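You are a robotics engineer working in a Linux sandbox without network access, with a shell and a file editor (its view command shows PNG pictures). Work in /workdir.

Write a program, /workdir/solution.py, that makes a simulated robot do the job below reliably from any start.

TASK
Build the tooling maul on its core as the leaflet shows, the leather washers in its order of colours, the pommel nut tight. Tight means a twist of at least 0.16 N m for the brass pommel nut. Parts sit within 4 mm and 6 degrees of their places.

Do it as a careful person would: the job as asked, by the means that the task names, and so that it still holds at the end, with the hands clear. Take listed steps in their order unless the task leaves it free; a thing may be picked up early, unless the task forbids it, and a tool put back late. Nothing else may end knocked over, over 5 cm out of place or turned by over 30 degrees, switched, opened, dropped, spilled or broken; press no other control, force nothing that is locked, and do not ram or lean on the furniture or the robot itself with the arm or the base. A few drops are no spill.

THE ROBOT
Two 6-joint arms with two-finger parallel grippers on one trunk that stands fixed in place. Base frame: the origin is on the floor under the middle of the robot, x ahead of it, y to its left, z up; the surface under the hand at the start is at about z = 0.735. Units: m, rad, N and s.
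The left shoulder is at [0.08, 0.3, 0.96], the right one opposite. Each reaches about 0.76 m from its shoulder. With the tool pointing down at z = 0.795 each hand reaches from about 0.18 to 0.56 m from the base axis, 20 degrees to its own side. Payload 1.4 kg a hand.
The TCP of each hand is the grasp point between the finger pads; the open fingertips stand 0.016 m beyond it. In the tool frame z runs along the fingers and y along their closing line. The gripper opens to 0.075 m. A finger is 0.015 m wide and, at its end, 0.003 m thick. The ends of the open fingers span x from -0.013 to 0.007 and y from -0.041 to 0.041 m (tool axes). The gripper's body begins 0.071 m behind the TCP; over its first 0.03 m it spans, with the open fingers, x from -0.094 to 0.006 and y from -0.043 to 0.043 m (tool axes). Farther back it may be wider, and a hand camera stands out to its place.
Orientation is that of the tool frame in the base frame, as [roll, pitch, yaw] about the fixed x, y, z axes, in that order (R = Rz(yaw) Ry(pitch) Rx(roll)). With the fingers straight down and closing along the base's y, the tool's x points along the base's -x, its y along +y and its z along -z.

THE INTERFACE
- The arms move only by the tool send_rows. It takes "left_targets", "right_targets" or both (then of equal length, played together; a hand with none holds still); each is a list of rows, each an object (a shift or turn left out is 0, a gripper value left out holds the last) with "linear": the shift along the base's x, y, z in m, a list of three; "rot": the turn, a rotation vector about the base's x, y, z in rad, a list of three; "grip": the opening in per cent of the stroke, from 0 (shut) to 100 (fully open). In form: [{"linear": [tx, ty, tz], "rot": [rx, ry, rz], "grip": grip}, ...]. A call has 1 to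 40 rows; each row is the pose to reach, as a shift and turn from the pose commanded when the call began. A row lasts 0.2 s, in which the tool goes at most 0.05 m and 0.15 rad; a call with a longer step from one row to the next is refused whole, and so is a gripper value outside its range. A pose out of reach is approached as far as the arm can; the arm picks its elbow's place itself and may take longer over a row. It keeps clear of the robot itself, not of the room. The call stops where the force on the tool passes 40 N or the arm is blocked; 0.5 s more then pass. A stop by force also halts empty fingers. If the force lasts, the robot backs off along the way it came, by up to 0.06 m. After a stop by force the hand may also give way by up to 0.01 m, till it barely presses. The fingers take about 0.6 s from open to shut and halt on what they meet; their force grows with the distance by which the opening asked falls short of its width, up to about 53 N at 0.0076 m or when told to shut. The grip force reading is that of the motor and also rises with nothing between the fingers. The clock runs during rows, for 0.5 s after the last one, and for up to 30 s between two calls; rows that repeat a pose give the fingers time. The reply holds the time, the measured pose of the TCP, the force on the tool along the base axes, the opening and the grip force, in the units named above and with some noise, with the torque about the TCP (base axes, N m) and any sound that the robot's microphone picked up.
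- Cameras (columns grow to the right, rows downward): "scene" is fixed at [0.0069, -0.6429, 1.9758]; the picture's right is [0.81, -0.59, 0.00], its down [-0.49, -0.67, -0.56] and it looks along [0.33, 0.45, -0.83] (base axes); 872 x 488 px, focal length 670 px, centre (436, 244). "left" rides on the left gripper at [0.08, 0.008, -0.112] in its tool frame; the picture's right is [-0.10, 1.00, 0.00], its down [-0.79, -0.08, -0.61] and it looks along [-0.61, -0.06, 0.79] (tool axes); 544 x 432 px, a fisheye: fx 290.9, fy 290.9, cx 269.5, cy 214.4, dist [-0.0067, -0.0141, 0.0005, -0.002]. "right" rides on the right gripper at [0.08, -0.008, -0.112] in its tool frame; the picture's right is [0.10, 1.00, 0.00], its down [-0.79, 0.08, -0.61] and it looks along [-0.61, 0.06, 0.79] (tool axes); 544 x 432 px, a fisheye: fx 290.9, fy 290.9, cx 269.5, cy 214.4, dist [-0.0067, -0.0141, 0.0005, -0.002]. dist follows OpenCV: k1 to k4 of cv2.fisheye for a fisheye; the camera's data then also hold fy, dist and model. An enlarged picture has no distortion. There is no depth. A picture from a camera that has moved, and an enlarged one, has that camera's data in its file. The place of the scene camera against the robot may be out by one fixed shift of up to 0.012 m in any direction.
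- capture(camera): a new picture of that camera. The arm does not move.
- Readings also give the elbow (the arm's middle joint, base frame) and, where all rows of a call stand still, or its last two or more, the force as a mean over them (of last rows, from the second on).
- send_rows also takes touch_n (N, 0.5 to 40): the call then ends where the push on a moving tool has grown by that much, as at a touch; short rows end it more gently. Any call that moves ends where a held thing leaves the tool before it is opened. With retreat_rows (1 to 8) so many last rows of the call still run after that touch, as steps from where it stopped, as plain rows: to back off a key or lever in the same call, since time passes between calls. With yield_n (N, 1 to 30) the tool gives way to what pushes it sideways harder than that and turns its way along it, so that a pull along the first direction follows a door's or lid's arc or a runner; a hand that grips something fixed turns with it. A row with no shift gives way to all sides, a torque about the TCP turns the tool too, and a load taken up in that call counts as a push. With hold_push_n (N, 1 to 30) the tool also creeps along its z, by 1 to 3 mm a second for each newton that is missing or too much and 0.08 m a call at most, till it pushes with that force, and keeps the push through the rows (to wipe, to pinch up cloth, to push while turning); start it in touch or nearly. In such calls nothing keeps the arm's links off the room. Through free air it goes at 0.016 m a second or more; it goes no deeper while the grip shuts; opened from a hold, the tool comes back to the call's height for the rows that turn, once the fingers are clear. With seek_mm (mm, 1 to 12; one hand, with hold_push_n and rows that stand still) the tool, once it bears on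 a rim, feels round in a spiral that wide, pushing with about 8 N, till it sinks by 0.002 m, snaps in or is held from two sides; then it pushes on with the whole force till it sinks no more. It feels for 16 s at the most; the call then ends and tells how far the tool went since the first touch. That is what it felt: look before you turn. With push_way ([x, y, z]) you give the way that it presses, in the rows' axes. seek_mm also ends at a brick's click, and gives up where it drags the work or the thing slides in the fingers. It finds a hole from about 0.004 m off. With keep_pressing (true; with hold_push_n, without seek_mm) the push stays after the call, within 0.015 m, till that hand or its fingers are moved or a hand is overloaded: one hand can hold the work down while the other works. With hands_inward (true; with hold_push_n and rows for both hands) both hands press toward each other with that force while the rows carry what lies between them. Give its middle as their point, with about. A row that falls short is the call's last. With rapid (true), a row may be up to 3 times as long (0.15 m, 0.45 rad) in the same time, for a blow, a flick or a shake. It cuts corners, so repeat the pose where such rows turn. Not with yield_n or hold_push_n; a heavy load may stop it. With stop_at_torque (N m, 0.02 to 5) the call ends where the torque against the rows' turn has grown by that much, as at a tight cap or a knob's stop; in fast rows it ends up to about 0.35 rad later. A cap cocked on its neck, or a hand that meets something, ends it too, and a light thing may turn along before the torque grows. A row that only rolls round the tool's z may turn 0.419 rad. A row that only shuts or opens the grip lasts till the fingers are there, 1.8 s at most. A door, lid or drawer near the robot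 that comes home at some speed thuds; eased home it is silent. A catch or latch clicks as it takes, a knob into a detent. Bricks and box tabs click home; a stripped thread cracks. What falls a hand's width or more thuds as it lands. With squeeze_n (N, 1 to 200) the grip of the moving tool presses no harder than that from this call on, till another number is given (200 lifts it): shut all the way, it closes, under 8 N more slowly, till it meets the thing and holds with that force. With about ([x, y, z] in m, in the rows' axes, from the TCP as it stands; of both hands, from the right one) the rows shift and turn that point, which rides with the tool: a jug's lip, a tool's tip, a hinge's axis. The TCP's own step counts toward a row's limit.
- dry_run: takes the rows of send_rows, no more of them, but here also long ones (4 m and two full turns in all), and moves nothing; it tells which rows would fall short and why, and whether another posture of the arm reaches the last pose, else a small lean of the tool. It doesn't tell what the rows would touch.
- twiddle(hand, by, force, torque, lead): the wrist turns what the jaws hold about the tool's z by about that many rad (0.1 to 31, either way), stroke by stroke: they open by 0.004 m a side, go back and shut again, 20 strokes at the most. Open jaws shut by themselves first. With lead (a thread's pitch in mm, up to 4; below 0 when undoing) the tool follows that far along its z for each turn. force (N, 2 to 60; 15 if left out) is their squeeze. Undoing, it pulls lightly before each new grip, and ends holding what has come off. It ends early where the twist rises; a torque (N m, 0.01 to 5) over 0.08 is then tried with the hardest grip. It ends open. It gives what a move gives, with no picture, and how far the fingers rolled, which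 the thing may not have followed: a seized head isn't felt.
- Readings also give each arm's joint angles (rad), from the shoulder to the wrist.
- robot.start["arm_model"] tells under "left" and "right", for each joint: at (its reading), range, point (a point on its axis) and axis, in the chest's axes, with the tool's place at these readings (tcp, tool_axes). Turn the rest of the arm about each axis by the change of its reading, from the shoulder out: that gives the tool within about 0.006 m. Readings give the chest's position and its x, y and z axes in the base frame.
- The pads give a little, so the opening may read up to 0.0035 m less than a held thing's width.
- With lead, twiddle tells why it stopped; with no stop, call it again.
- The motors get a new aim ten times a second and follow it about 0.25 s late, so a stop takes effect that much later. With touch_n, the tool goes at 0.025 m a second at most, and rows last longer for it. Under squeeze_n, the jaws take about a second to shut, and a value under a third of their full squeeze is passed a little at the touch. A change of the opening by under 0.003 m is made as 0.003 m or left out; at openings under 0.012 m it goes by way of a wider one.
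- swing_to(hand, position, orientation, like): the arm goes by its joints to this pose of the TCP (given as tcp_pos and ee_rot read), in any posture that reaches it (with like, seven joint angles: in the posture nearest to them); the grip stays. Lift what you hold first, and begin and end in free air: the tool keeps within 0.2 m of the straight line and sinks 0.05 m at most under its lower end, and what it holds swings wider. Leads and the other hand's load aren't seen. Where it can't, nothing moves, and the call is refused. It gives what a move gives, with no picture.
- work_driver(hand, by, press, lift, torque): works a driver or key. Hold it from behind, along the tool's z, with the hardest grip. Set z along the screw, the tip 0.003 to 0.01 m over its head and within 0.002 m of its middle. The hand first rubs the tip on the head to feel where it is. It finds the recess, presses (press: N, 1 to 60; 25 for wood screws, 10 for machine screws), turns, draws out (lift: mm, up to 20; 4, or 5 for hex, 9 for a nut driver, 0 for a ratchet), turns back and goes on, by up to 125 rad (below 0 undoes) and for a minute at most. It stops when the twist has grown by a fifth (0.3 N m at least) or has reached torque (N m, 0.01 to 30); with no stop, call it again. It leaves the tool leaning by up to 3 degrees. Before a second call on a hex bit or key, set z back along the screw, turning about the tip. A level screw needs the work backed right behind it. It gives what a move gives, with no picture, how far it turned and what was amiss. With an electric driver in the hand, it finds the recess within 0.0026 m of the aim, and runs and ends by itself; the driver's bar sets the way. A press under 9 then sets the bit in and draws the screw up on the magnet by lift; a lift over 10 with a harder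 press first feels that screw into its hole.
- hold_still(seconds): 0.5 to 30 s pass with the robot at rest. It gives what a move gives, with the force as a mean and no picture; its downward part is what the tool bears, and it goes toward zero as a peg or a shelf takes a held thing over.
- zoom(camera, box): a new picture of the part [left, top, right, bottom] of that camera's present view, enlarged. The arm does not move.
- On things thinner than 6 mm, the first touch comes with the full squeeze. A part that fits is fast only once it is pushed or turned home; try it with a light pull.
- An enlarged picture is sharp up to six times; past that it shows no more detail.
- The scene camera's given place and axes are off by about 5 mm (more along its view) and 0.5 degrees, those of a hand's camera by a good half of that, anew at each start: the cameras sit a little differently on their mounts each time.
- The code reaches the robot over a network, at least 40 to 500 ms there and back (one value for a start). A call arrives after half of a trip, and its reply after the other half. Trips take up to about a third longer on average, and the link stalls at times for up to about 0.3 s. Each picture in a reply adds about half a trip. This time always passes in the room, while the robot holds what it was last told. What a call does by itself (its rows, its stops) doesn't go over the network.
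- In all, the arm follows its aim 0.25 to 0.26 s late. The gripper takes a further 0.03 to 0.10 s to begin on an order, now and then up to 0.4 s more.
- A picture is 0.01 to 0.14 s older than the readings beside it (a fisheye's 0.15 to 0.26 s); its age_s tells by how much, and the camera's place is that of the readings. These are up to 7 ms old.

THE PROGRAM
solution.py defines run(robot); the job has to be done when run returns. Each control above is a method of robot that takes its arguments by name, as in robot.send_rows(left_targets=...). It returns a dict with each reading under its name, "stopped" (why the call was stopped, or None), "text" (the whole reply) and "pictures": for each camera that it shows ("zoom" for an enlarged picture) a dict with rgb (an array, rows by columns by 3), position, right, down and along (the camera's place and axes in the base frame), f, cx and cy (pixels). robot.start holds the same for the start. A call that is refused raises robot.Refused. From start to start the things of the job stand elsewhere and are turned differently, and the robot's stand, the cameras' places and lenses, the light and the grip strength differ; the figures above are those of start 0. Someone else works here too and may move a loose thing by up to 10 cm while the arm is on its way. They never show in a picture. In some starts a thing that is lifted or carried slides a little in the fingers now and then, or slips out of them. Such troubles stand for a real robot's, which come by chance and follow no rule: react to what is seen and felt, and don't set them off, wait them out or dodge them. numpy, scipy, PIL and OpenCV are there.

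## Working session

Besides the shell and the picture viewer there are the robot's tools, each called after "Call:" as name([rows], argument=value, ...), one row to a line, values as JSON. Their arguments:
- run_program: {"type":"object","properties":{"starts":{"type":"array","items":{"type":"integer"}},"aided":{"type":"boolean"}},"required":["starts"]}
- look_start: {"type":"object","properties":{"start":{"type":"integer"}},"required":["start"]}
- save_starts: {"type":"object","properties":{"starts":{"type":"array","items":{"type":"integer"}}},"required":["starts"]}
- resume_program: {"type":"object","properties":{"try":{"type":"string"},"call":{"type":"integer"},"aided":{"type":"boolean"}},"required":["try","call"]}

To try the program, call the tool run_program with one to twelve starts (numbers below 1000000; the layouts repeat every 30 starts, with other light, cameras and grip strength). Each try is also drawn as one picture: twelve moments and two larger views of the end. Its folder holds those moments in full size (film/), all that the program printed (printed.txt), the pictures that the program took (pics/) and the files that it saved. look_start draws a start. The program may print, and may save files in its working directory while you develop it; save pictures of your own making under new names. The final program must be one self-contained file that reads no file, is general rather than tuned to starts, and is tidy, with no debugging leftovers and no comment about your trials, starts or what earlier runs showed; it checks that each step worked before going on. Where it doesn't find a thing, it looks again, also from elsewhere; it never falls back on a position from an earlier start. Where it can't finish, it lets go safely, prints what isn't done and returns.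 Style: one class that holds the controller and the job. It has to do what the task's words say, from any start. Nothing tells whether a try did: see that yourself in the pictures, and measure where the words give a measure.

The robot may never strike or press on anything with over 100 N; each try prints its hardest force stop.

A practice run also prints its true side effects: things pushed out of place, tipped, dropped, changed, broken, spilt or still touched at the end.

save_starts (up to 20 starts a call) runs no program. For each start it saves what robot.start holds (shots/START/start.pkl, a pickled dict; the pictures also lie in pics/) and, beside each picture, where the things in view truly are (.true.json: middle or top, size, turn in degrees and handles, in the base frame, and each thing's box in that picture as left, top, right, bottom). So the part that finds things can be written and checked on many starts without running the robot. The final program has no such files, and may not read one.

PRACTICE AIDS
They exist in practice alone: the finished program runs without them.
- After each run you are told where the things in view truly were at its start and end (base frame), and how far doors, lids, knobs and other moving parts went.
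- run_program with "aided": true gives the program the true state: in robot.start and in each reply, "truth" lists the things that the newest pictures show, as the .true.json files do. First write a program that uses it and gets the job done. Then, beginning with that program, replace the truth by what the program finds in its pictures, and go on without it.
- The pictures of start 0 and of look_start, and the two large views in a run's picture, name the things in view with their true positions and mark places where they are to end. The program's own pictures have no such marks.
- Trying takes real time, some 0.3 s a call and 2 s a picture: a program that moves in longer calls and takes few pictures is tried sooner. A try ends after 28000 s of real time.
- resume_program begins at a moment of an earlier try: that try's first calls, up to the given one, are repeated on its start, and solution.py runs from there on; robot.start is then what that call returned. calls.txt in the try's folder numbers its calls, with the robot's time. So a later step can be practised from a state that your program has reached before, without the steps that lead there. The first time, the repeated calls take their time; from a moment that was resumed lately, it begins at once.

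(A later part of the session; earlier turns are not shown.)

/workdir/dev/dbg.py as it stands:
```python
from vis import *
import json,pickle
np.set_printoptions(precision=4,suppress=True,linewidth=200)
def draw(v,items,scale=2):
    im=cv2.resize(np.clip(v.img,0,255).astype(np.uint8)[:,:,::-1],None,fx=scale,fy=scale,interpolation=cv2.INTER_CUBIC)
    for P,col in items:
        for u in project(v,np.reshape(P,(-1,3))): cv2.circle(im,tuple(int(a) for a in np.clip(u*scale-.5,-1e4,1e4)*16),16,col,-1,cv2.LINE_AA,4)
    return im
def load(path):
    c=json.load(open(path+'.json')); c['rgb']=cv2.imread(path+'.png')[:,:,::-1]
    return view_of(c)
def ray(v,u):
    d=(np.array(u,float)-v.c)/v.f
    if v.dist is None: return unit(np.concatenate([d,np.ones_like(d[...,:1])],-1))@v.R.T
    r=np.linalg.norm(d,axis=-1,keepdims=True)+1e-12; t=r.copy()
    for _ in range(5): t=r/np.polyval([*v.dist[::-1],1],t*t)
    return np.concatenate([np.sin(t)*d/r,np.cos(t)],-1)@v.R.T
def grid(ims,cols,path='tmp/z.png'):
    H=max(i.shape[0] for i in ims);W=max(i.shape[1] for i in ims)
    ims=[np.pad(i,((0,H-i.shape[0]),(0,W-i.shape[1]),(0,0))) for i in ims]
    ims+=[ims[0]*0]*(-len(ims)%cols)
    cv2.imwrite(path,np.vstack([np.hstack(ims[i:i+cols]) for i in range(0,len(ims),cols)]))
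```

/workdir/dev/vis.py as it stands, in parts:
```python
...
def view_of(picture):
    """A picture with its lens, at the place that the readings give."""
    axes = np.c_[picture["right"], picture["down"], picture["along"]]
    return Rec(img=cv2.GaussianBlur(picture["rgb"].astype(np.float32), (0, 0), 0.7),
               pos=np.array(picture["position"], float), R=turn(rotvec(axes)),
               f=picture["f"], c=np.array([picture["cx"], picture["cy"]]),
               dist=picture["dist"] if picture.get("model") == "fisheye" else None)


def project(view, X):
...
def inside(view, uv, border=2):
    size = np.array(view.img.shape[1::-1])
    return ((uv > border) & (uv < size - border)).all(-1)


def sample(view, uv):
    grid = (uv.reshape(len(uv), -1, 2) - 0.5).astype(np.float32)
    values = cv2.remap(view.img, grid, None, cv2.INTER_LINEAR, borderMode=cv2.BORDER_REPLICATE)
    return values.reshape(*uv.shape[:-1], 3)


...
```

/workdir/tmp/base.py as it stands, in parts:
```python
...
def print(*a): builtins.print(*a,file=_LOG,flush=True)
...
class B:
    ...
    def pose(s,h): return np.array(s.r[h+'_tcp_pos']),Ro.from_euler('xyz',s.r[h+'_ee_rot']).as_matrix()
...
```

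View /workdir/tmp/z.png

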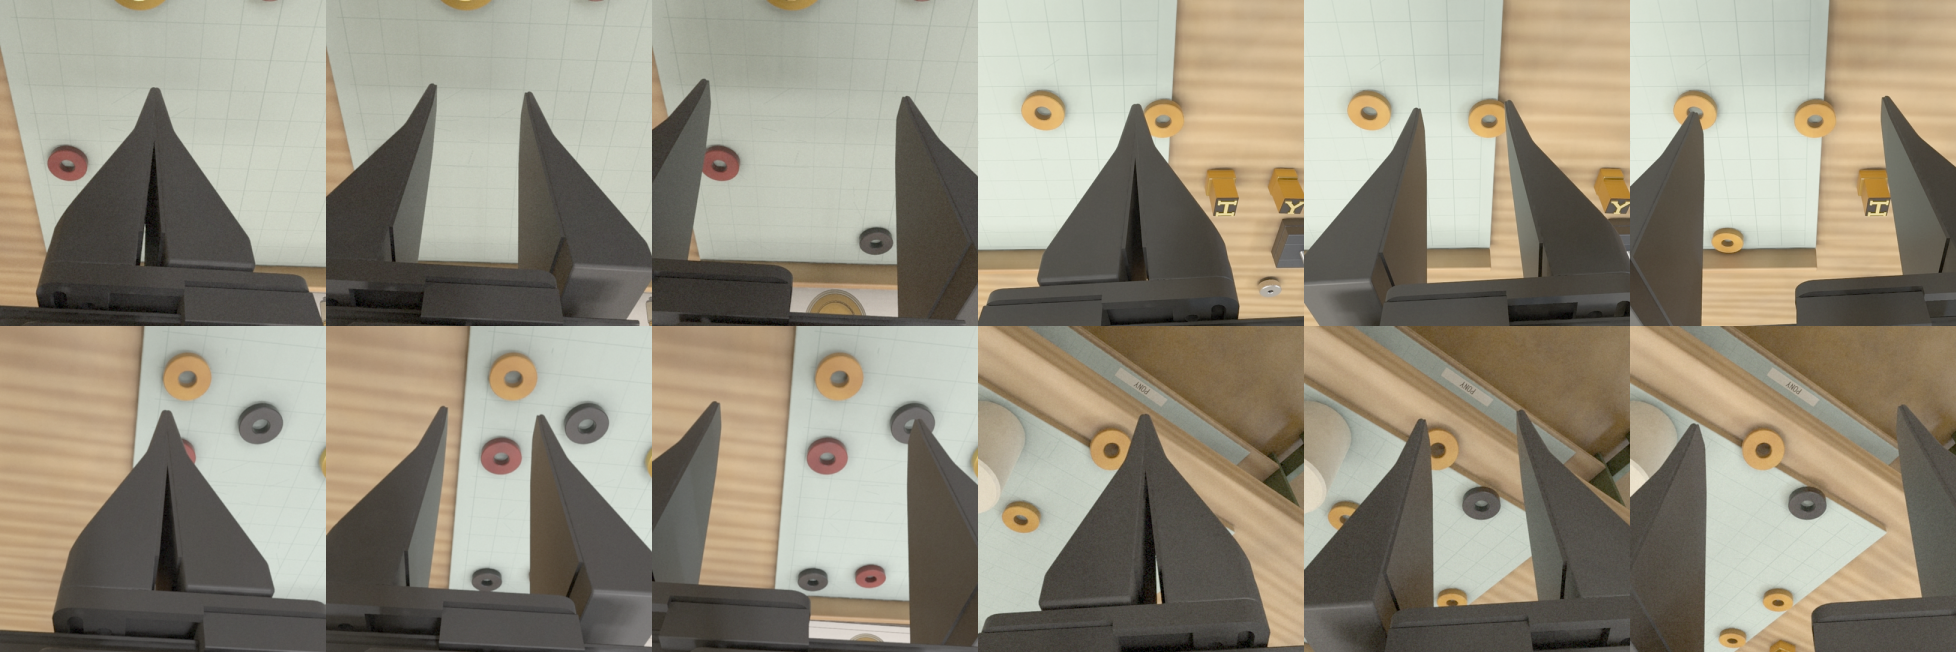

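```bash
cd /workdir; cat > dev/finger_study.py <<'E'
import sys,time; sys.path[:0]=['dev','tmp']
from dbg import *
np.set_printoptions(precision=1,suppress=True,linewidth=250,formatter={'float':'{:5.1f}'.format})
OUT=[]
for s in(0,6,22,24):
  am,D,F=pickle.load(open(f'runs/009_start{s}/data.pkl','rb'))
  for hh in('left','right'):
    V=[]
    for h,r,c in F:
        if h!=hh: continue
        v=view_of(c); R=Rotation.from_euler('xyz',r[h+'_ee_rot']).as_matrix(); v.pos=R.T@(v.pos-r[h+'_tcp_pos']); v.R=R.T@v.R
        V.append((v,r[h+'_grip_width']))
    pos=V[0][0].pos
    ys=np.arange(-.07,.07,.00005); zs=np.arange(.03,-.045,-.00025)
    P=np.dstack([np.full((len(zs),len(ys)),.006),*np.meshgrid(ys,zs)])
    E=[]
    for v,w in V[:2]:
        uv=project(v,P); g=sample(v,uv).mean(2); 
        dark=(g<np.percentile(g[-60:-20],15)*.5+np.percentile(g[:40],50)*.5)&inside(v,uv)
        n,l=cv2.connectedComponents(dark.astype(np.uint8)); keep=np.unique(l[-1]); dark=np.isin(l,keep[keep>0])
        E.append([(ys[r][0],ys[r][-1]) if r.any() else (np.nan,np.nan) for r in dark])
    E=np.array(E); wid=E[...,1]-E[...,0]; mid=E.mean(2)
    k=(V[1][1]-V[0][1])/(wid[1]-wid[0])   # true depth / plane depth
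    top=np.nonzero(np.isfinite(wid[0]))[0][0]
    rows=top+np.array([4,8,16,32,48,64,80,96,112,128,160,192])
    X=pos[0]+k*(.006-pos[0]); Z=pos[2]+k*(zs-pos[2])
    print(s,hh,'pos',pos*1e3,'top',round(zs[top]*1e3,1))
    print('  x',X[rows]*1e3); print('  z',Z[rows]*1e3); print('  t',(wid[0]*k/2)[rows]*1e3); print('  y',(pos[1]+k*(mid[0]-pos[1]))[rows]*1e3)
E
python3 dev/finger_study.py
```

```text
0 left pos [ 81.2   7.4 -112.0] top 20.2
  x [ 12.8  12.8  12.7  12.8  12.8  12.9  12.9  13.0  13.2  13.3  13.5 -55.5]
  z [  7.3   6.4   4.8   1.0  -2.7  -6.5 -10.1 -13.8 -17.7 -21.5 -28.9  41.1]
  t [  1.6   1.8   2.2   2.8   3.4   4.0   4.6   5.3   5.9   7.1  10.1  45.5]
  y [ -0.9  -0.8  -0.8  -0.8  -0.8  -0.8  -0.8  -0.8  -0.8  -0.8  -0.8   9.7]
0 right pos [ 81.2  -6.6 -112.6] top 16.5
  x [ 10.6  10.5  10.5  10.7  10.8  10.6  10.7  10.9  10.9  11.2  11.2  11.2]
  z [  7.7   6.9   5.1   1.0  -2.9  -6.4 -10.3 -14.3 -18.0 -22.2 -29.7 -37.2]
  t [  1.6   1.9   2.2   2.9   3.5   4.2   4.9   5.5   6.4   7.8  11.0  14.1]
  y [ -2.4  -2.4  -2.4  -2.4  -2.4  -2.4  -2.4  -2.4  -2.3  -2.3  -2.3  -2.3]
6 left pos [ 78.5   8.0 -111.4] top 30.0
  x [-2991.9 -2811.3 -3196.6 -12203.1 -49047.8 16453.9 16453.9 16453.9 -73.2 -71.8   0.7   1.0]
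  z [5839.4 5449.4 6100.5 22505.2 87643.1 -28458.9 -27554.9 -26650.9 125.9 115.5  -2.6 -11.5]
  t [ 63.6  56.8  49.7  89.0 474.6 -271.2 -135.6 -316.4  19.0  20.6   3.9   5.4]
  y [348.6 323.5 341.9 1103.4 4237.0 -1424.3 -1209.6 -1277.4   6.6   6.2  -1.2  -1.2]
6 right pos [ 78.9  -9.2 -112.5] top 14.5
  x [  9.8   9.6   9.6   9.5   9.4   9.6   9.5  -6.3 -10.6   9.4   5.3   9.4]
  z [  7.0   6.4   4.5   0.8  -2.8  -6.9 -10.6   7.9   9.1 -21.9 -24.7 -37.2]
  t [  1.5   1.8   2.1   2.8   3.5   4.1   4.8  10.6  13.2   8.0  12.8  14.4]
  y [  1.1   1.1   1.1   1.1   1.1   1.1   1.1  -0.5  -0.9   1.0   2.6   1.1]
22 left pos [ 79.0   7.7 -112.0] top 12.2
  x [  9.5   9.1   9.2   9.6   9.3   9.3   9.3   9.2   9.7   9.8  24.9  20.0]
  z [  5.4   5.1   3.0  -1.4  -4.8  -8.6 -12.4 -16.1 -20.6 -24.5 -49.5 -50.3]
  t [  1.6   1.9   2.2   2.9   3.6   4.2   4.9   5.6   6.5   8.1   8.8  12.4]
  y [  0.8   0.8   0.8   0.9   0.8   0.8   0.8   0.9   0.9   0.9   2.4   1.9]
22 right pos [ 79.8  -9.4 -112.5] top 16.7
  x [ 11.8  11.5  11.6  11.6  11.7  11.5   7.0   5.5   7.1   5.0  11.7  11.9]
  z [  5.7   5.2   3.2  -0.5  -4.3  -7.7  -4.7  -6.5 -12.7 -13.9 -30.2 -37.7]
  t [  1.6   1.8   2.1   2.8   3.5   4.1   6.3   7.5   7.8  10.1  10.8  13.8]
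  y [ -1.0  -1.0  -1.0  -1.0  -1.0  -1.0   0.7   1.2   0.7  -1.6  -1.2  -1.2]
24 left pos [ 81.0   8.7 -112.0] top 16.0
  x [ 12.7  12.5  12.4  12.5  15.8  12.4  12.4  12.6  12.7  12.9  13.1  14.0]
  z [  3.6   3.0   1.3  -2.5 -11.1  -9.5 -13.2 -17.2 -21.0 -24.8 -32.3 -40.5]
  t [  1.5   1.8   2.2   2.8   3.3   4.1   4.7   5.3   6.0   7.4  10.4  13.2]
  y [  3.6   3.6   3.6   3.6   3.9   3.5   3.6   3.6   3.6   3.7   3.8   3.9]
24 right pos [ 79.5  -6.5 -112.4] top 22.0
  x [ 44.8  44.7  44.1 -59.3 -58.9 -59.3 -58.2 -58.2 -56.7 -57.0 -31.5   5.6]
  z [-49.5 -49.7 -49.6 126.3 118.1 111.2 101.9  94.4  84.7  77.8  30.2 -25.5]
  t [  0.2   0.3   0.4  52.6  49.5  46.7  43.0  40.1  36.7  33.7  23.3  13.2]
  y [-32.3 -32.2 -31.8 -47.1 -42.3 -38.2 -33.4 -29.0 -24.5 -20.2  -9.8  -3.1]/workdir/dev/finger_study.py:23: RuntimeWarning: divide by zero encountered in divide
  k=(V[1][1]-V[0][1])/(wid[1]-wid[0])   # true depth / plane depth
```

```bash
cd /workdir; python3 dev/model_study.py runs/008_start6 runs/008_start10 runs/008_start13 | grep -v lin; python3 - <<'E'
import json,glob,numpy as np
zs=[]
for s in range(30):
    T={}
    for f in glob.glob(f'shots/{s}/pics/*.true.json'):
        for t in json.load(open(f))['things']: T[tuple(t['centre'])]=t
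    P=np.array([t['centre'] for t in T.values()]); 
    print(s,len(P),P.min(0),P.max(0),[(t['name'].split()[0][:3]+t['name'].split()[-1][:1],t['tilt']) for t in T.values() if t['tilt']>1])
E
```

```text
art6 l off          23 res [  0.7   0.8   0.8] [  1.4   1.3   2.6] dq [ -0.3  -0.6   1.0  -0.9   0.7   4.9] m [  9.7   0.5  -5.5] [  0.1   0.2  -0.1] []
art6 l off+sag      23 res [  0.5   0.6   1.0] [  1.6   0.9   2.6] dq [ -0.3  -1.1   0.8  -0.8   0.7   4.8] m [  9.4   0.4  -4.0] [  0.1   0.1  -0.1] [  0.8   0.3   7.4   5.9]
art6 r off          26 res [  0.5   1.4   1.9] [  2.2   4.0   1.2] dq [ -0.2   0.3  -0.4  -0.1   0.5   6.7] m [  3.5  -1.7  -5.2] [ -0.1  -0.3   0.2] []
art6 r off+sag      26 res [  0.4   1.3   1.0] [  2.3   3.7   1.1] dq [ -0.2  -0.4   0.8  -0.2   0.6   6.7] m [  3.5  -1.7  -4.1] [ -0.2  -0.3   0.2] [  1.4  -4.6   8.7  -4.2]
rt10 l off          26 res [  0.8   1.7   3.0] [  1.2   1.5   1.8] dq [ -0.6  -2.9   3.2  -4.0  -1.3   0.7] m [  2.0   1.6  -2.4] [  0.1   0.1  -0.1] []
rt10 l off+sag      26 res [  0.7   1.6   1.4] [  1.1   2.1   1.8] dq [ -0.6  -4.4   4.7  -4.1  -1.3   0.7] m [  1.3   1.7  -0.8] [  0.1   0.1  -0.1] [  3.3  -5.2  12.2   4.0]
rt10 r off          26 res [  1.1   1.8   2.3] [  1.9   1.9   1.4] dq [ -0.5   2.3  -2.2   3.3  -0.7   3.1] m [  2.6  -4.1  -2.1] [ -0.0   0.1   0.2] []
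rt10 r off+sag      26 res [  0.8   2.1   1.1] [  1.6   2.3   1.4] dq [ -0.7   3.4  -3.4   3.1  -0.8   2.9] m [  2.2  -2.7  -2.6] [ -0.0   0.1   0.1] [ -2.8   4.1   4.5  -4.8]
rt13 l off          25 res [  1.6   2.3   1.9] [  1.6   2.2   2.3] dq [  0.0   1.0  -1.5   3.0   1.4   4.8] m [  0.9   2.9  -1.8] [  0.1   0.2  -0.2] []
rt13 l off+sag      25 res [  1.1   2.2   0.9] [  1.6   2.8   2.2] dq [ -0.1   1.7  -2.2   2.6   1.4   4.6] m [  1.1   1.9  -1.9] [  0.0   0.2  -0.2] [ -1.4   1.3   9.0   0.3]
rt13 r off          26 res [  0.5   1.0   0.8] [  1.2   1.2   1.2] dq [  0.3  -0.1   0.3  -0.6   1.0   1.0] m [  3.4   0.4  -0.9] [ -0.1  -0.0  -0.0] []
rt13 r off+sag      26 res [  0.6   0.9   0.7] [  1.0   0.9   1.2] dq [  0.3  -0.5   0.5  -0.6   1.0   0.9] m [  3.2   0.4   0.1] [ -0.1  -0.1  -0.0] [  0.6  -1.0   5.3   6.9]
0 16 [ 0.314 -0.375  0.744] [0.626 0.304 0.777] [('tanw', 21), ('tanw', 28)]
1 16 [ 0.363 -0.349  0.744] [0.675 0.345 0.777] [('burw', 20)]
2 16 [ 0.368 -0.163  0.745] [0.69  0.439 0.777] [('burw', 31), ('blaw', 25)]
3 16 [ 0.311 -0.296  0.748] [0.628 0.396 0.774] [('creh', 16)]
4 16 [ 0.317 -0.294  0.748] [0.647 0.306 0.777] [('brag', 18)]
5 16 [ 0.338 -0.386  0.748] [0.647 0.326 0.777] []
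6 16 [ 0.34  -0.381  0.748] [0.647 0.32  0.777] []
7 16 [ 0.322 -0.35   0.747] [0.633 0.315 0.777] [('burw', 31)]
8 16 [ 0.326 -0.245  0.748] [0.635 0.418 0.777] []
9 16 [ 0.322 -0.303  0.747] [0.643 0.372 0.777] [('burw', 30)]
10 16 [ 0.337 -0.407  0.748] [0.648 0.318 0.777] []
11 16 [ 0.264 -0.426  0.744] [0.592 0.266 0.777] [('tanw', 20)]
12 16 [ 0.32  -0.397  0.746] [0.648 0.316 0.777] [('blaw', 26)]
13 16 [ 0.358 -0.339  0.748] [0.638 0.349 0.777] []
14 16 [ 0.327 -0.231  0.748] [0.638 0.464 0.777] []
15 16 [ 0.363 -0.344  0.744] [0.684 0.349 0.777] [('burw', 18)]
16 16 [ 0.338 -0.298  0.748] [0.622 0.395 0.777] []
17 16 [ 0.313 -0.221  0.744] [0.625 0.46  0.777] [('tanw', 19)]
18 16 [ 0.373 -0.327  0.747] [0.688 0.342 0.777] [('blaw', 34)]
19 16 [ 0.318 -0.398  0.745] [0.644 0.299 0.777] [('blaw', 23), ('tanw', 27), ('tanw', 31)]
20 16 [ 0.323 -0.254  0.747] [0.644 0.479 0.777] [('tanw', 33), ('blaw', 32)]
21 16 [ 0.351 -0.329  0.747] [0.644 0.38  0.777] [('tanw', 31)]
22 16 [ 0.358 -0.28   0.748] [0.677 0.39  0.774] [('creh', 14)]
23 16 [ 0.321 -0.214  0.746] [0.646 0.412 0.777] [('burw', 28)]
24 16 [ 0.181 -0.31   0.745] [0.761 0.285 0.777] [('tanw', 21), ('tanw', 22)]
25 16 [ 0.313 -0.228  0.744] [0.634 0.368 0.777] [('tanw', 21), ('tanw', 19), ('tanw', 20)]
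26 16 [ 0.331 -0.286  0.748] [0.639 0.374 0.777] []
27 16 [ 0.337 -0.181  0.748] [0.65  0.484 0.777] []
28 16 [ 0.316 -0.343  0.745] [0.646 0.312 0.777] [('tanw', 22)]
29 16 [ 0.33  -0.308  0.748] [0.62  0.41  0.777] []
```

```bash
mkdir -p /workdir/src; cd /workdir; cat > src/a_head.py <<'E'
"""Builds the tooling maul on its core: head, guard, leather washers and the pommel nut.

Poses are 4 x 4 frames in the base frame. The arms' readings are off by unknown joint offsets,
which the program works out from the parts that lie flat on the mat; all else uses the poses
so corrected. Parts are found by laying their outlines on the edges in enlarged pictures.
"""
from types import SimpleNamespace as Rec

import cv2
import numpy as np
from scipy.optimize import least_squares
from scipy.spatial.transform import Rotation

UP = np.array([0.0, 0.0, 1.0])
TABLE_Z = 0.735
MAT_Z = TABLE_Z + 0.009
JOINTS = [0, 1, 3, 4, 5, 6]

HALF_HANDLE = ["black", "burgundy", "tan", "tan", "tan", "burgundy", "black", "tan"]
LEAFLET = ["head", "guard", *HALF_HANDLE, *HALF_HANDLE[::-1], "nut"]
LEATHERS = {"black": (0.08, 0.11), "burgundy": (0.63, 0.13), "tan": (0.38, 0.75)}  # log R/G, log G/B


def shape(profile, creases=(), rings=()):
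    """A turned part, from (radius, height over its middle) pairs in mm."""
    profile = np.array(profile) * 1e-3
    return Rec(profile=profile, creases=np.reshape(creases, (-1, 2)) * 1e-3, rings=np.reshape(rings, (-1, 2)) * 1e-3,
               radius=profile[:, 0].max(), foot=-profile[0, 1], top=profile[-1, 1])


SHAPES = {
    "washer": shape([(16.4, -4), (17, -3.4), (17, 3.4), (16.4, 4)], [(17, 3.4)], [(6.5, 3.4)]),
    "guard": shape([(23, -6), (24, -5), (24, 1.8), (16.5, 6)], [(24, 1.8)], [(6.5, 5.4)]),
    "head": shape([(25.2, -33), (27.25, -31), (27.25, 31), (25.2, 33)], [(27.25, 31)], [(6.5, 32.4)]),
    "nut": shape([(17.2, -10), (18, -9.2), (18, 5.9), (16.8, 7.3), (10, 10.3), (4, 11.6)]),
    "stand": shape([(51, -11), (51, 9.5), (49.5, 11)], rings=[(25, 14)]),
}

# The outer edge of a finger as its hand's camera sees it: x, distance from the pad, z.
FINGER_EDGE = np.array([(6, 0.3, 16.5), (6, 2.2, 16.4), (6, 3.2, 14.8), (6, 7.5, -10.5), (6, 16.3, -32.4)]) * 1e-3

E
cat > src/b_geometry.py <<'E'

def unit(v):
    return v / np.linalg.norm(v, axis=-1, keepdims=True)


def length(v):
    return np.linalg.norm(v, axis=-1)


def angle(a, b):
    return np.arccos(np.clip((unit(a) * unit(b)).sum(-1), -1, 1))


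def turn(vector):
    return Rotation.from_rotvec(vector).as_matrix()


def rotvec(R):
    return Rotation.from_matrix(R).as_rotvec()


def frame(R=np.eye(3), p=(0, 0, 0)):
    T = np.zeros((*np.broadcast_shapes(np.shape(R)[:-2], np.shape(p)[:-1]), 4, 4))
    T[..., :3, :3], T[..., :3, 3], T[..., 3, 3] = R, p, 1
    return T


def apply(T, p):
    return (T[..., :3, :3] @ np.asarray(p)[..., None])[..., 0] + T[..., :3, 3]


def inverse(T):
    return np.linalg.inv(T)


def shifted(T, by):
    return frame(p=by) @ T


def difference(A, B):
    """The shift and the turn that take frame B to frame A."""
    return A[..., :3, 3] - B[..., :3, 3], rotvec(A[..., :3, :3] @ B[..., :3, :3].swapaxes(-1, -2))


def between(A, B, step):
    """Frames from A (left out) to B, at most step metres and 3.3 step radians apart."""
    shift, spin = difference(B, A)
    n = int(max(length(shift), length(spin) / 3.3) / step) + 1
    share = np.arange(1, n + 1)[:, None] / n
    return frame(turn(share * spin) @ A[:3, :3], A[:3, 3] + share * shift)


def seat(centre, axis, yaw):
    """The frame of a turned part, z along its axis and x roughly along the heading yaw."""
    lean = np.cross(UP, axis)
    lean = lean / (length(lean) + 1e-12) * angle(UP, axis)
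    return frame(turn(lean) @ turn(np.multiply.outer(yaw, UP)), centre)


def pointing(tilt):
    """The tool's axes with the fingers down, leant forward along x by tilt."""
    return turn(np.multiply.outer(np.pi - tilt, [0, 1, 0]))


def circle(centre, axis, radius, n):
    t = np.linspace(0, 2 * np.pi, n, endpoint=False)
    return apply(seat(centre, axis, t), [radius, 0, 0])


def leanings(most):
    """Directions about 0.3 rad apart, up to this far from the vertical."""
    rings = [circle(np.cos(t) * UP, UP, np.sin(t), int(20 * np.sin(t)) + 1) for t in np.arange(0, most + 0.01, 0.26)]
    return np.vstack(rings)


def chain(arm, q):
    """For rows of joint angles: the tool's frames, and the joints' points and axes."""
    T, points, axes = frame(p=np.zeros((len(q), 3))), [], []
    for point, axis, by in zip(arm.points, arm.axes, (q - arm.at).T):
        points.append(apply(T, point))
        axes.append(T[:, :3, :3] @ axis)
        R = turn(np.outer(by, axis))
        T = T @ frame(R, point - R @ point)
    return T @ arm.tool, np.stack(points, 1), np.stack(axes, 1)


def posture(arm, poses):
    """The true joint angles for these true poses, and whether each pose is within reach."""
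    low, high = (arm.limits + arm.offsets[:, None] + [0.04, -0.04]).T
    q = np.tile(arm.at, (len(poses), 1))
    q[:, 0] = -bearing(arm, poses[:, :3, 3])
    for _ in range(40):
        T, points, axes = chain(arm, q)
        shift, spin = difference(poses, T)
        error = np.c_[shift, 0.2 * spin]
        if length(error).max() < 1e-5:
            break
        J = np.concatenate([np.cross(axes, T[:, None, :3, 3] - points), 0.2 * axes], axis=2)
        step = np.linalg.solve(J @ J.swapaxes(1, 2) + 1e-4 * np.eye(6), J @ error[..., None])[..., 0]
        q = np.clip(q + step / np.maximum(np.abs(step).max(1, keepdims=True) / 0.4, 1), low, high)
    return q, length(error) < 3e-4


def bearing(arm, p):
    out = p - arm.points[0]
    return np.arctan2(out[..., 1], out[..., 0])


def true_pose(arm, q, read, offsets):
    """The tool's frames, from rows of joint angles and the frames that were read with them."""
    return chain(arm, q + offsets)[0] @ inverse(chain(arm, q)[0]) @ read

E
cat > src/c_vision.py <<'E'

def camera_frame(picture):
    return frame(turn(rotvec(np.c_[picture["right"], picture["down"], picture["along"]])), picture["position"])


def view_of(picture, pose):
    """A picture with its lens, taken from this pose."""
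    return Rec(img=cv2.GaussianBlur(picture["rgb"].astype(np.float32), (0, 0), 0.7), pos=pose[:3, 3].copy(),
               R=pose[:3, :3], f=picture["f"], c=np.array([picture["cx"], picture["cy"]]),
               dist=picture["dist"] if picture.get("model") == "fisheye" else None)


def project(view, X):
    q = (X - view.pos) @ view.R
    if view.dist is None:
        return view.c + view.f * q[..., :2] / np.maximum(q[..., 2:], 1e-3)
    r = length(q[..., :2])[..., None] + 1e-12
    t = np.minimum(np.arctan2(r, q[..., 2:]), 1.5)
    return view.c + view.f * t * np.polyval([*view.dist[::-1], 1], t * t) * q[..., :2] / r


def inside(view, uv, border=2):
    return ((uv > border) & (uv < np.array(view.img.shape[1::-1]) - border)).all(-1)


def sample(view, uv):
    grid = (uv.reshape(len(uv), -1, 2) - 0.5).astype(np.float32)
    values = cv2.remap(view.img, grid, None, cv2.INTER_LINEAR, borderMode=cv2.BORDER_REPLICATE)
    return values.reshape(*uv.shape[:-1], 3)


def chroma(rgb):
    return -np.diff(np.log(rgb + 1.0), axis=-1)


def ring_colour(view, centre, axis, radius):
    return np.median(sample(view, project(view, circle(centre, axis, radius, 32))), axis=0)


def at_height(eye, point, z):
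    """Where the line of sight through a point meets the level z."""
    return eye + (point - eye) * (z - eye[2]) / (point[2] - eye[2])


def outline(form, centre, axis, eye, n):
    """n points on a turned part's silhouette and visible rims, and the edges' directions there."""
    height = (eye - centre) @ axis
    out = eye - centre - height * axis
    rho = length(out) + 1e-9
    ex = out / rho
    ey = np.cross(axis, ex)
    prof = form.profile
    step = np.diff(prof, axis=0)
    facing = np.arccos(np.clip((prof[:-1, 0] + step[:, 0] * (height - prof[:-1, 1]) / step[:, 1]) / rho, -1, 1))
    facing = np.r_[np.pi * (height < prof[0, 1]), facing, np.pi * (height > prof[-1, 1])]
    keys = np.c_[np.repeat(prof, 2, axis=0), np.repeat(facing, 2)[1:-1]]
    pieces = [(a, b) for a, b in zip(keys, keys[1:]) if a[2] != b[2] or 0 < a[2] < np.pi]
    if height - form.top > 0.1 * rho:
        pieces += [([r, z, 0], [r, z, np.arccos(min(r / rho, 1))]) for r, z in form.creases]
        pieces += [([r, z, 0], [r, z, np.pi]) for r, z in form.rings]
    first, last = np.array(pieces).transpose(1, 0, 2)
    span = last - first
    ends = np.cumsum(length(span * np.c_[np.ones((len(span), 2)), first[:, 0]]))
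    where = np.interp((np.arange(n // 2) + 0.5) / (n // 2) * ends[-1], np.r_[0, ends], np.arange(len(ends) + 1))
    i = where.astype(int)
    r, z, t = np.tile(first[i] + span[i] * (where - i)[:, None], (2, 1)).T[:, :, None]
    dr, dz, dt = np.tile(span[i], (2, 1)).T[:, :, None]
    side = np.repeat([1, -1], n // 2)[:, None]
    radial = np.cos(t) * ex + side * np.sin(t) * ey
    around = side * np.cos(t) * ey - np.sin(t) * ex
    return centre + z * axis + r * radial, unit(dz * axis + dr * radial + r * dt * around)


def finger_outline(opening):
    """Points on the outer edges of both fingers in the tool frame, and the edges' directions there."""
    pieces = list(zip(FINGER_EDGE, FINGER_EDGE[1:], (8, 2, 20, 12)))
    points = np.vstack([np.linspace(a, b, n + 2)[1:-1] for a, b, n in pieces]) + [0, opening / 2, 0]
    tangents = np.vstack([np.tile(unit(b - a), (n, 1)) for a, b, n in pieces])
    return np.vstack([points, points * [1, -1, 1]]), np.vstack([tangents, tangents * [1, -1, 1]])


def edge_field(rgb):
    """Per pixel, the cosine and sine of twice the direction across an edge, fading where there is none."""
    tone = cv2.GaussianBlur(np.sqrt(rgb + 8), (0, 0), 0.7)
    gx, gy = (cv2.Sobel(tone, -1, *d, scale=0.25) for d in ((1, 0), (0, 1)))
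    field = np.dstack([(gx * gx - gy * gy).sum(2), 2 * (gx * gy).sum(2)])
    return field / ((gx * gx + gy * gy).sum(2, keepdims=True) + 1.0)


def ring_peaks(view, z, radii, count, cell=0.0015):
    """The places on the level z, round the camera, where circles of these radii show best."""
    steps = np.arange(-0.36, 0.36, cell)
    plane = np.dstack([*np.meshgrid(steps + view.pos[0] + 0.15, steps + view.pos[1]), np.full((len(steps),) * 2, z)])
    uv = project(view, plane)
    field = edge_field(sample(view, uv)) * inside(view, uv)[..., None]
    n = int(max(radii) * 1.3 / cell) + 2
    ky, kx = np.mgrid[-n:n + 1, -n:n + 1] * cell
    ring = sum(np.exp(-0.5 * ((np.hypot(kx, ky) - r) / (0.0008 + 0.05 * r)) ** 2) for r in radii)
    twice = 2 * np.arctan2(ky, kx)
    answer = sum(cv2.filter2D(field[..., i], -1, ring * wave(twice)) for i, wave in enumerate((np.cos, np.sin)))
    i, j = np.nonzero((answer == cv2.dilate(answer, np.ones((n, n)))) & (answer > 0.15 * ring.sum()))
    best = np.argsort(-answer[i, j])[:count]
    return plane[i[best], j[best]]


def slide(view, outlines, doubt, cell=0.0008):
    """Which outline lies best on edges when slid across the picture by up to doubt, and that shift."""
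    metres = (outlines[0][0].mean(0) - view.pos) @ view.R[:, 2] / view.f
    scale, reach = metres / cell, int(doubt / cell)
    field = edge_field(cv2.resize(view.img, None, fx=scale, fy=scale, interpolation=cv2.INTER_AREA))
    field = np.pad(cv2.GaussianBlur(field, (0, 0), 0.7), ((2 * reach + 1,) * 2,) * 2 + ((0, 0),))
    windows = np.lib.stride_tricks.sliding_window_view(field, (2 * reach + 1,) * 2, axis=(0, 1))
    answers = []
    for points, tangents in outlines:
        uv = project(view, points)
        along = project(view, points + 1e-5 * tangents) - uv
        twice = 2 * np.arctan2(along[:, 0], -along[:, 1])
        col, row = np.clip((uv * scale).astype(int) + reach + 1, 0, np.array(windows.shape[1::-1]) - 1).T
        answers.append(np.einsum("nkij,kn->ij", windows[row, col], [np.cos(twice), np.sin(twice)]))
    best, row, col = np.unravel_index(np.argmax(answers), np.shape(answers))
    return best, view.R[:, :2] @ [col - reach, row - reach] * cell


def find_edges(view, points, tangents, moves, doubt):
    """Across each point, the three strongest edges within doubt: their offsets (in doubts) and strengths,
    and how far each of the moves takes the point that way."""
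    uv = project(view, points)
    normal = unit(project(view, points + 1e-5 * tangents) - uv + 1e-12)[:, ::-1] * [1, -1]
    reach = max(int(doubt * view.f / length(points.mean(0) - view.pos)), 3)
    k = np.arange(-reach - 2.0, reach + 3)
    along = np.c_[[-1, 0, 1]] * (normal[:, ::-1] * [-1, 1])[:, None, None]
    tone = np.sqrt(sample(view, uv[:, None, None] + k[:, None, None] * normal[:, None, None] + along).mean(2) + 8)
    slope = length(tone[:, 2:] - tone[:, :-2])
    mid = slope[:, 1:-1]
    peaks = np.where((mid >= slope[:, 2:]) & (mid > slope[:, :-2]), mid, 0)
    row, i = np.arange(len(uv))[:, None], np.argsort(-peaks, axis=1)[:, :3]
    a, b, c = slope[row, i], slope[row, i + 1], slope[row, i + 2]
    offset = k[i + 2] + np.clip(0.5 * (a - c) / np.minimum(a - 2 * b + c, -1e-6), -0.5, 0.5)
    J = np.array([((project(view, points + 1e-6 * m) - uv) * normal).sum(1) * 1e6 for m in moves]).T
    return offset / reach, np.minimum(peaks[row, i], 1) * inside(view, uv)[:, None], J / reach


def snap(edges, slack):
    """The mix of moves that best lays the points on their edges, and the share of points that fit."""
    offset, strength, J = map(np.vstack, zip(*edges))
    x, row = np.zeros(len(slack)), np.arange(len(J))
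    for _ in range(6):
        weight = strength / (1 + (4 * (offset - (J @ x)[:, None])) ** 2) ** 2
        best = weight.argmax(1)
        weight = weight[row, best]
        A = J.T @ (weight[:, None] * J) + np.diag((0.5 / np.array(slack)) ** 2)
        x = np.linalg.solve(A, J.T @ (weight * offset[row, best]))
    return x, weight.mean()


def narrowing(doubt):
    return np.geomspace(doubt, 0.0004, 7)


def fit_part(views, form, centre, axis, doubt=0.003, slack=0.01, lean=0.15):
    """Refines the pose of a turned part, known to about doubt, by its edges in one or more views."""
    for reach in narrowing(doubt):
        across = seat(centre, axis, 0.0)[:3, :2].T
        edges = []
        for view in views:
            points, tangents = outline(form, centre, axis, view.pos, 120)
            moves = [*np.eye(3), *(np.cross(w, points - centre) for w in across)]
            edges.append(find_edges(view, points, tangents, moves, reach))
        x, score = snap(edges, [slack] * 3 + [lean] * 2)
        centre, axis = centre + x[:3], turn(x[3:] @ across) @ axis
    return Rec(centre=centre, axis=axis, score=score)


def find_part(view, form, guesses, doubt):
    """The pose of a turned part, from guesses (centre, axis) of which one is right to about doubt."""
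    best, shift = slide(view, [outline(form, *guess, view.pos, 64) for guess in guesses], doubt)
    return fit_part([view], form, guesses[best][0] + shift, guesses[best][1])

E
cat > dev/finger_study.py <<'E'
import sys,time,pickle
for f in('a_head','b_geometry','c_vision'): exec(open(f'src/{f}.py').read())
np.set_printoptions(precision=1,suppress=True,linewidth=250,formatter={'float':'{:5.1f}'.format})
S=[]
for s in(0,6,22,24):
  am,D,F=pickle.load(open(f'runs/009_start{s}/data.pkl','rb'))
  for hh in('left','right'):
    V=[]
    for h,r,c in F:
        if h!=hh: continue
        T=frame(Rotation.from_euler('xyz',r[h+'_ee_rot']).as_matrix(),r[h+'_tcp_pos'])
        V.append((view_of(c,inverse(T)@camera_frame(c)),finger_outline(r[h+'_grip_width'])))
    V=V[1:]
    sh=slide(V[0][0],[V[0][1]],.012)[1]; s0=sh
    for reach in narrowing(.005):
        x,sc=snap([find_edges(v,p+sh,t,np.eye(3),reach) for v,(p,t) in V],[.01]*3); sh=sh+x
    print(s,hh,-s0*1e3,-sh*1e3,round(sc,2)); S.append(-sh)
print(np.mean(S,0)*1e3,np.std(S,0)*1e3)
# model mismatch
def mk(m):
    return Rec(at=np.array(m['at'])[JOINTS],limits=np.array(m['range'])[JOINTS],points=np.array(m['point'])[JOINTS]+[0,0,.96],axes=unit(np.array(m['axis'])[JOINTS]),tool=frame(turn(rotvec(np.array(m['tool_axes']).T)),np.array(m['tcp'])+[0,0,.96]),offsets=np.zeros(6))
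for h,r,c in D:
    a=mk(am[h]); T=frame(Rotation.from_euler('xyz',r[h+'_ee_rot']).as_matrix(),r[h+'_tcp_pos'])
    d=difference(T,chain(a,np.array([r[h+'_joint angles']])[:,JOINTS])[0][0]); t=time.time(); q,ok=posture(a,T[None]); M=inverse(T)@camera_frame(c)
    print(h,d[0]*1e3,d[1]*1e3,ok,(q[0]-np.array(r[h+'_joint angles'])[JOINTS])*1e3,round(time.time()-t,3),M[:3,3]*1e3,rotvec(M[:3,:3])*1e3)
E
python3 dev/finger_study.py
```

```text
0 left [ -1.4   1.5  -1.0] [ -2.2   1.4   0.4] 0.66
0 right [  0.2   1.6   0.0] [ -0.6   2.1   1.1] 0.41
6 left [  6.2   1.4   4.9] [ 10.4   1.9  -2.4] 0.59
6 right [  0.5  -1.7   0.5] [  1.4  -1.8  -0.4] 0.66
22 left [  1.3  -0.7   1.0] [  1.8  -0.4   0.7] 0.54
22 right [ -0.6   0.1  -0.5] [ -0.8   0.3   0.8] 0.63
24 left [  0.3  -3.2  -0.0] [ -1.6  -3.3   3.0] 0.61
24 right [  0.8   1.5   0.5] [ -0.3   1.7   2.6] 0.57
[  1.0   0.2   0.7] [  3.8   1.8   1.6]
left [  0.0  -0.1   0.0] [  0.4   0.5   1.5] [ True] [  0.3   0.5  -0.7   0.7   0.4   1.8] 0.001 [ 80.9   9.0 -112.0] [-496.3 -549.9 1601.0]
right [ -0.1  -0.4  -0.4] [ -0.4   0.7  -1.3] [ True] [ -1.0   0.6   0.8  -0.7   0.4   0.3] 0.001 [ 79.6  -6.5 -112.4] [-534.0 -484.0 1414.6]
left [ -0.1  -0.1   0.2] [  0.4  -0.5  -0.6] [ True] [  0.5  -0.7  -0.1   0.4   0.4  -0.0] 0.001 [ 80.5   8.8 -111.8] [-497.3 -548.2 1600.3]
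right [  0.0   0.1  -0.4] [ -0.5   0.7   1.7] [ True] [  0.8   0.8   0.8  -0.9   0.5  -0.9] 0.001 [ 79.5  -6.5 -112.5] [-534.7 -484.3 1415.6]
left [ -0.1   0.4   0.3] [ -0.4  -2.0   0.7] [ True] [ -1.2  -2.6   1.7  -1.0   0.0  -0.6] 0.001 [ 80.8   7.8 -112.2] [-496.8 -546.8 1600.7]
right [  0.2  -0.2   0.2] [ -0.4  -1.0  -0.6] [ True] [ -0.6  -0.3  -0.5  -0.0   0.7  -0.0] 0.001 [ 78.5  -7.9 -112.3] [-533.7 -484.2 1415.3]
left [  0.5   0.1   0.1] [  0.7  -2.0  -0.4] [ True] [ -0.1   0.3   0.1  -1.8   0.7  -1.1] 0.001 [ 80.7   8.1 -112.5] [-497.1 -547.5 1601.1]
right [  0.0  -0.1  -0.1] [ -1.7   0.1   0.4] [ True] [  0.4   0.5  -0.5   0.8   1.3  -0.8] 0.001 [ 78.8  -7.3 -111.4] [-534.7 -485.0 1415.5]
left [  0.1   0.6   0.4] [ -0.2  -2.5   0.3] [ True] [ -1.5  -1.5   1.1  -1.9  -0.9  -1.0] 0.001 [ 80.2   8.3 -112.3] [-496.7 -546.6 1601.2]
right [ -0.0   0.2   0.2] [  0.6  -0.6   0.9] [ True] [  0.3  -0.6   0.2  -0.1  -0.8  -0.2] 0.001 [ 79.7  -7.1 -111.0] [-532.8 -482.9 1416.0]
left [  0.2  -0.4   0.3] [ -0.1  -1.5  -0.1] [ True] [  1.2  -0.7  -0.1  -0.6   0.3   1.1] 0.001 [ 80.4   8.8 -112.4] [-496.9 -549.1 1601.1]
right [  0.3   0.0  -0.3] [  1.0  -0.3  -0.4] [ True] [ -0.4   0.9   0.3  -1.4  -0.9   0.4] 0.001 [ 79.1  -6.8 -112.1] [-532.5 -485.0 1414.7]
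left [  0.2  -0.4  -0.2] [  0.3  -0.1  -2.5] [ True] [  1.2   0.9  -0.1  -1.1  -0.4  -1.3] 0.001 [ 79.8   8.7 -112.3] [-496.6 -547.4 1600.7]
right [ -0.1   0.0  -0.3] [ -0.8   1.2   0.2] [ True] [  0.5   1.1  -0.2   0.2   0.9  -0.2] 0.001 [ 79.7  -6.4 -111.9] [-533.6 -484.5 1415.5]
left [  0.4  -0.1   0.4] [ -0.9  -2.6  -2.3] [ True] [ -0.4  -1.1  -0.3  -0.5  -2.2  -2.1] 0.001 [ 80.4   8.1 -112.6] [-497.5 -546.5 1601.0]
right [ -0.2  -0.1  -0.2] [ -0.9   0.7  -0.3] [ True] [  0.3   0.2   0.6  -0.3   1.2   0.2] 0.001 [ 78.4  -7.1 -111.8] [-535.3 -484.6 1414.5]
```

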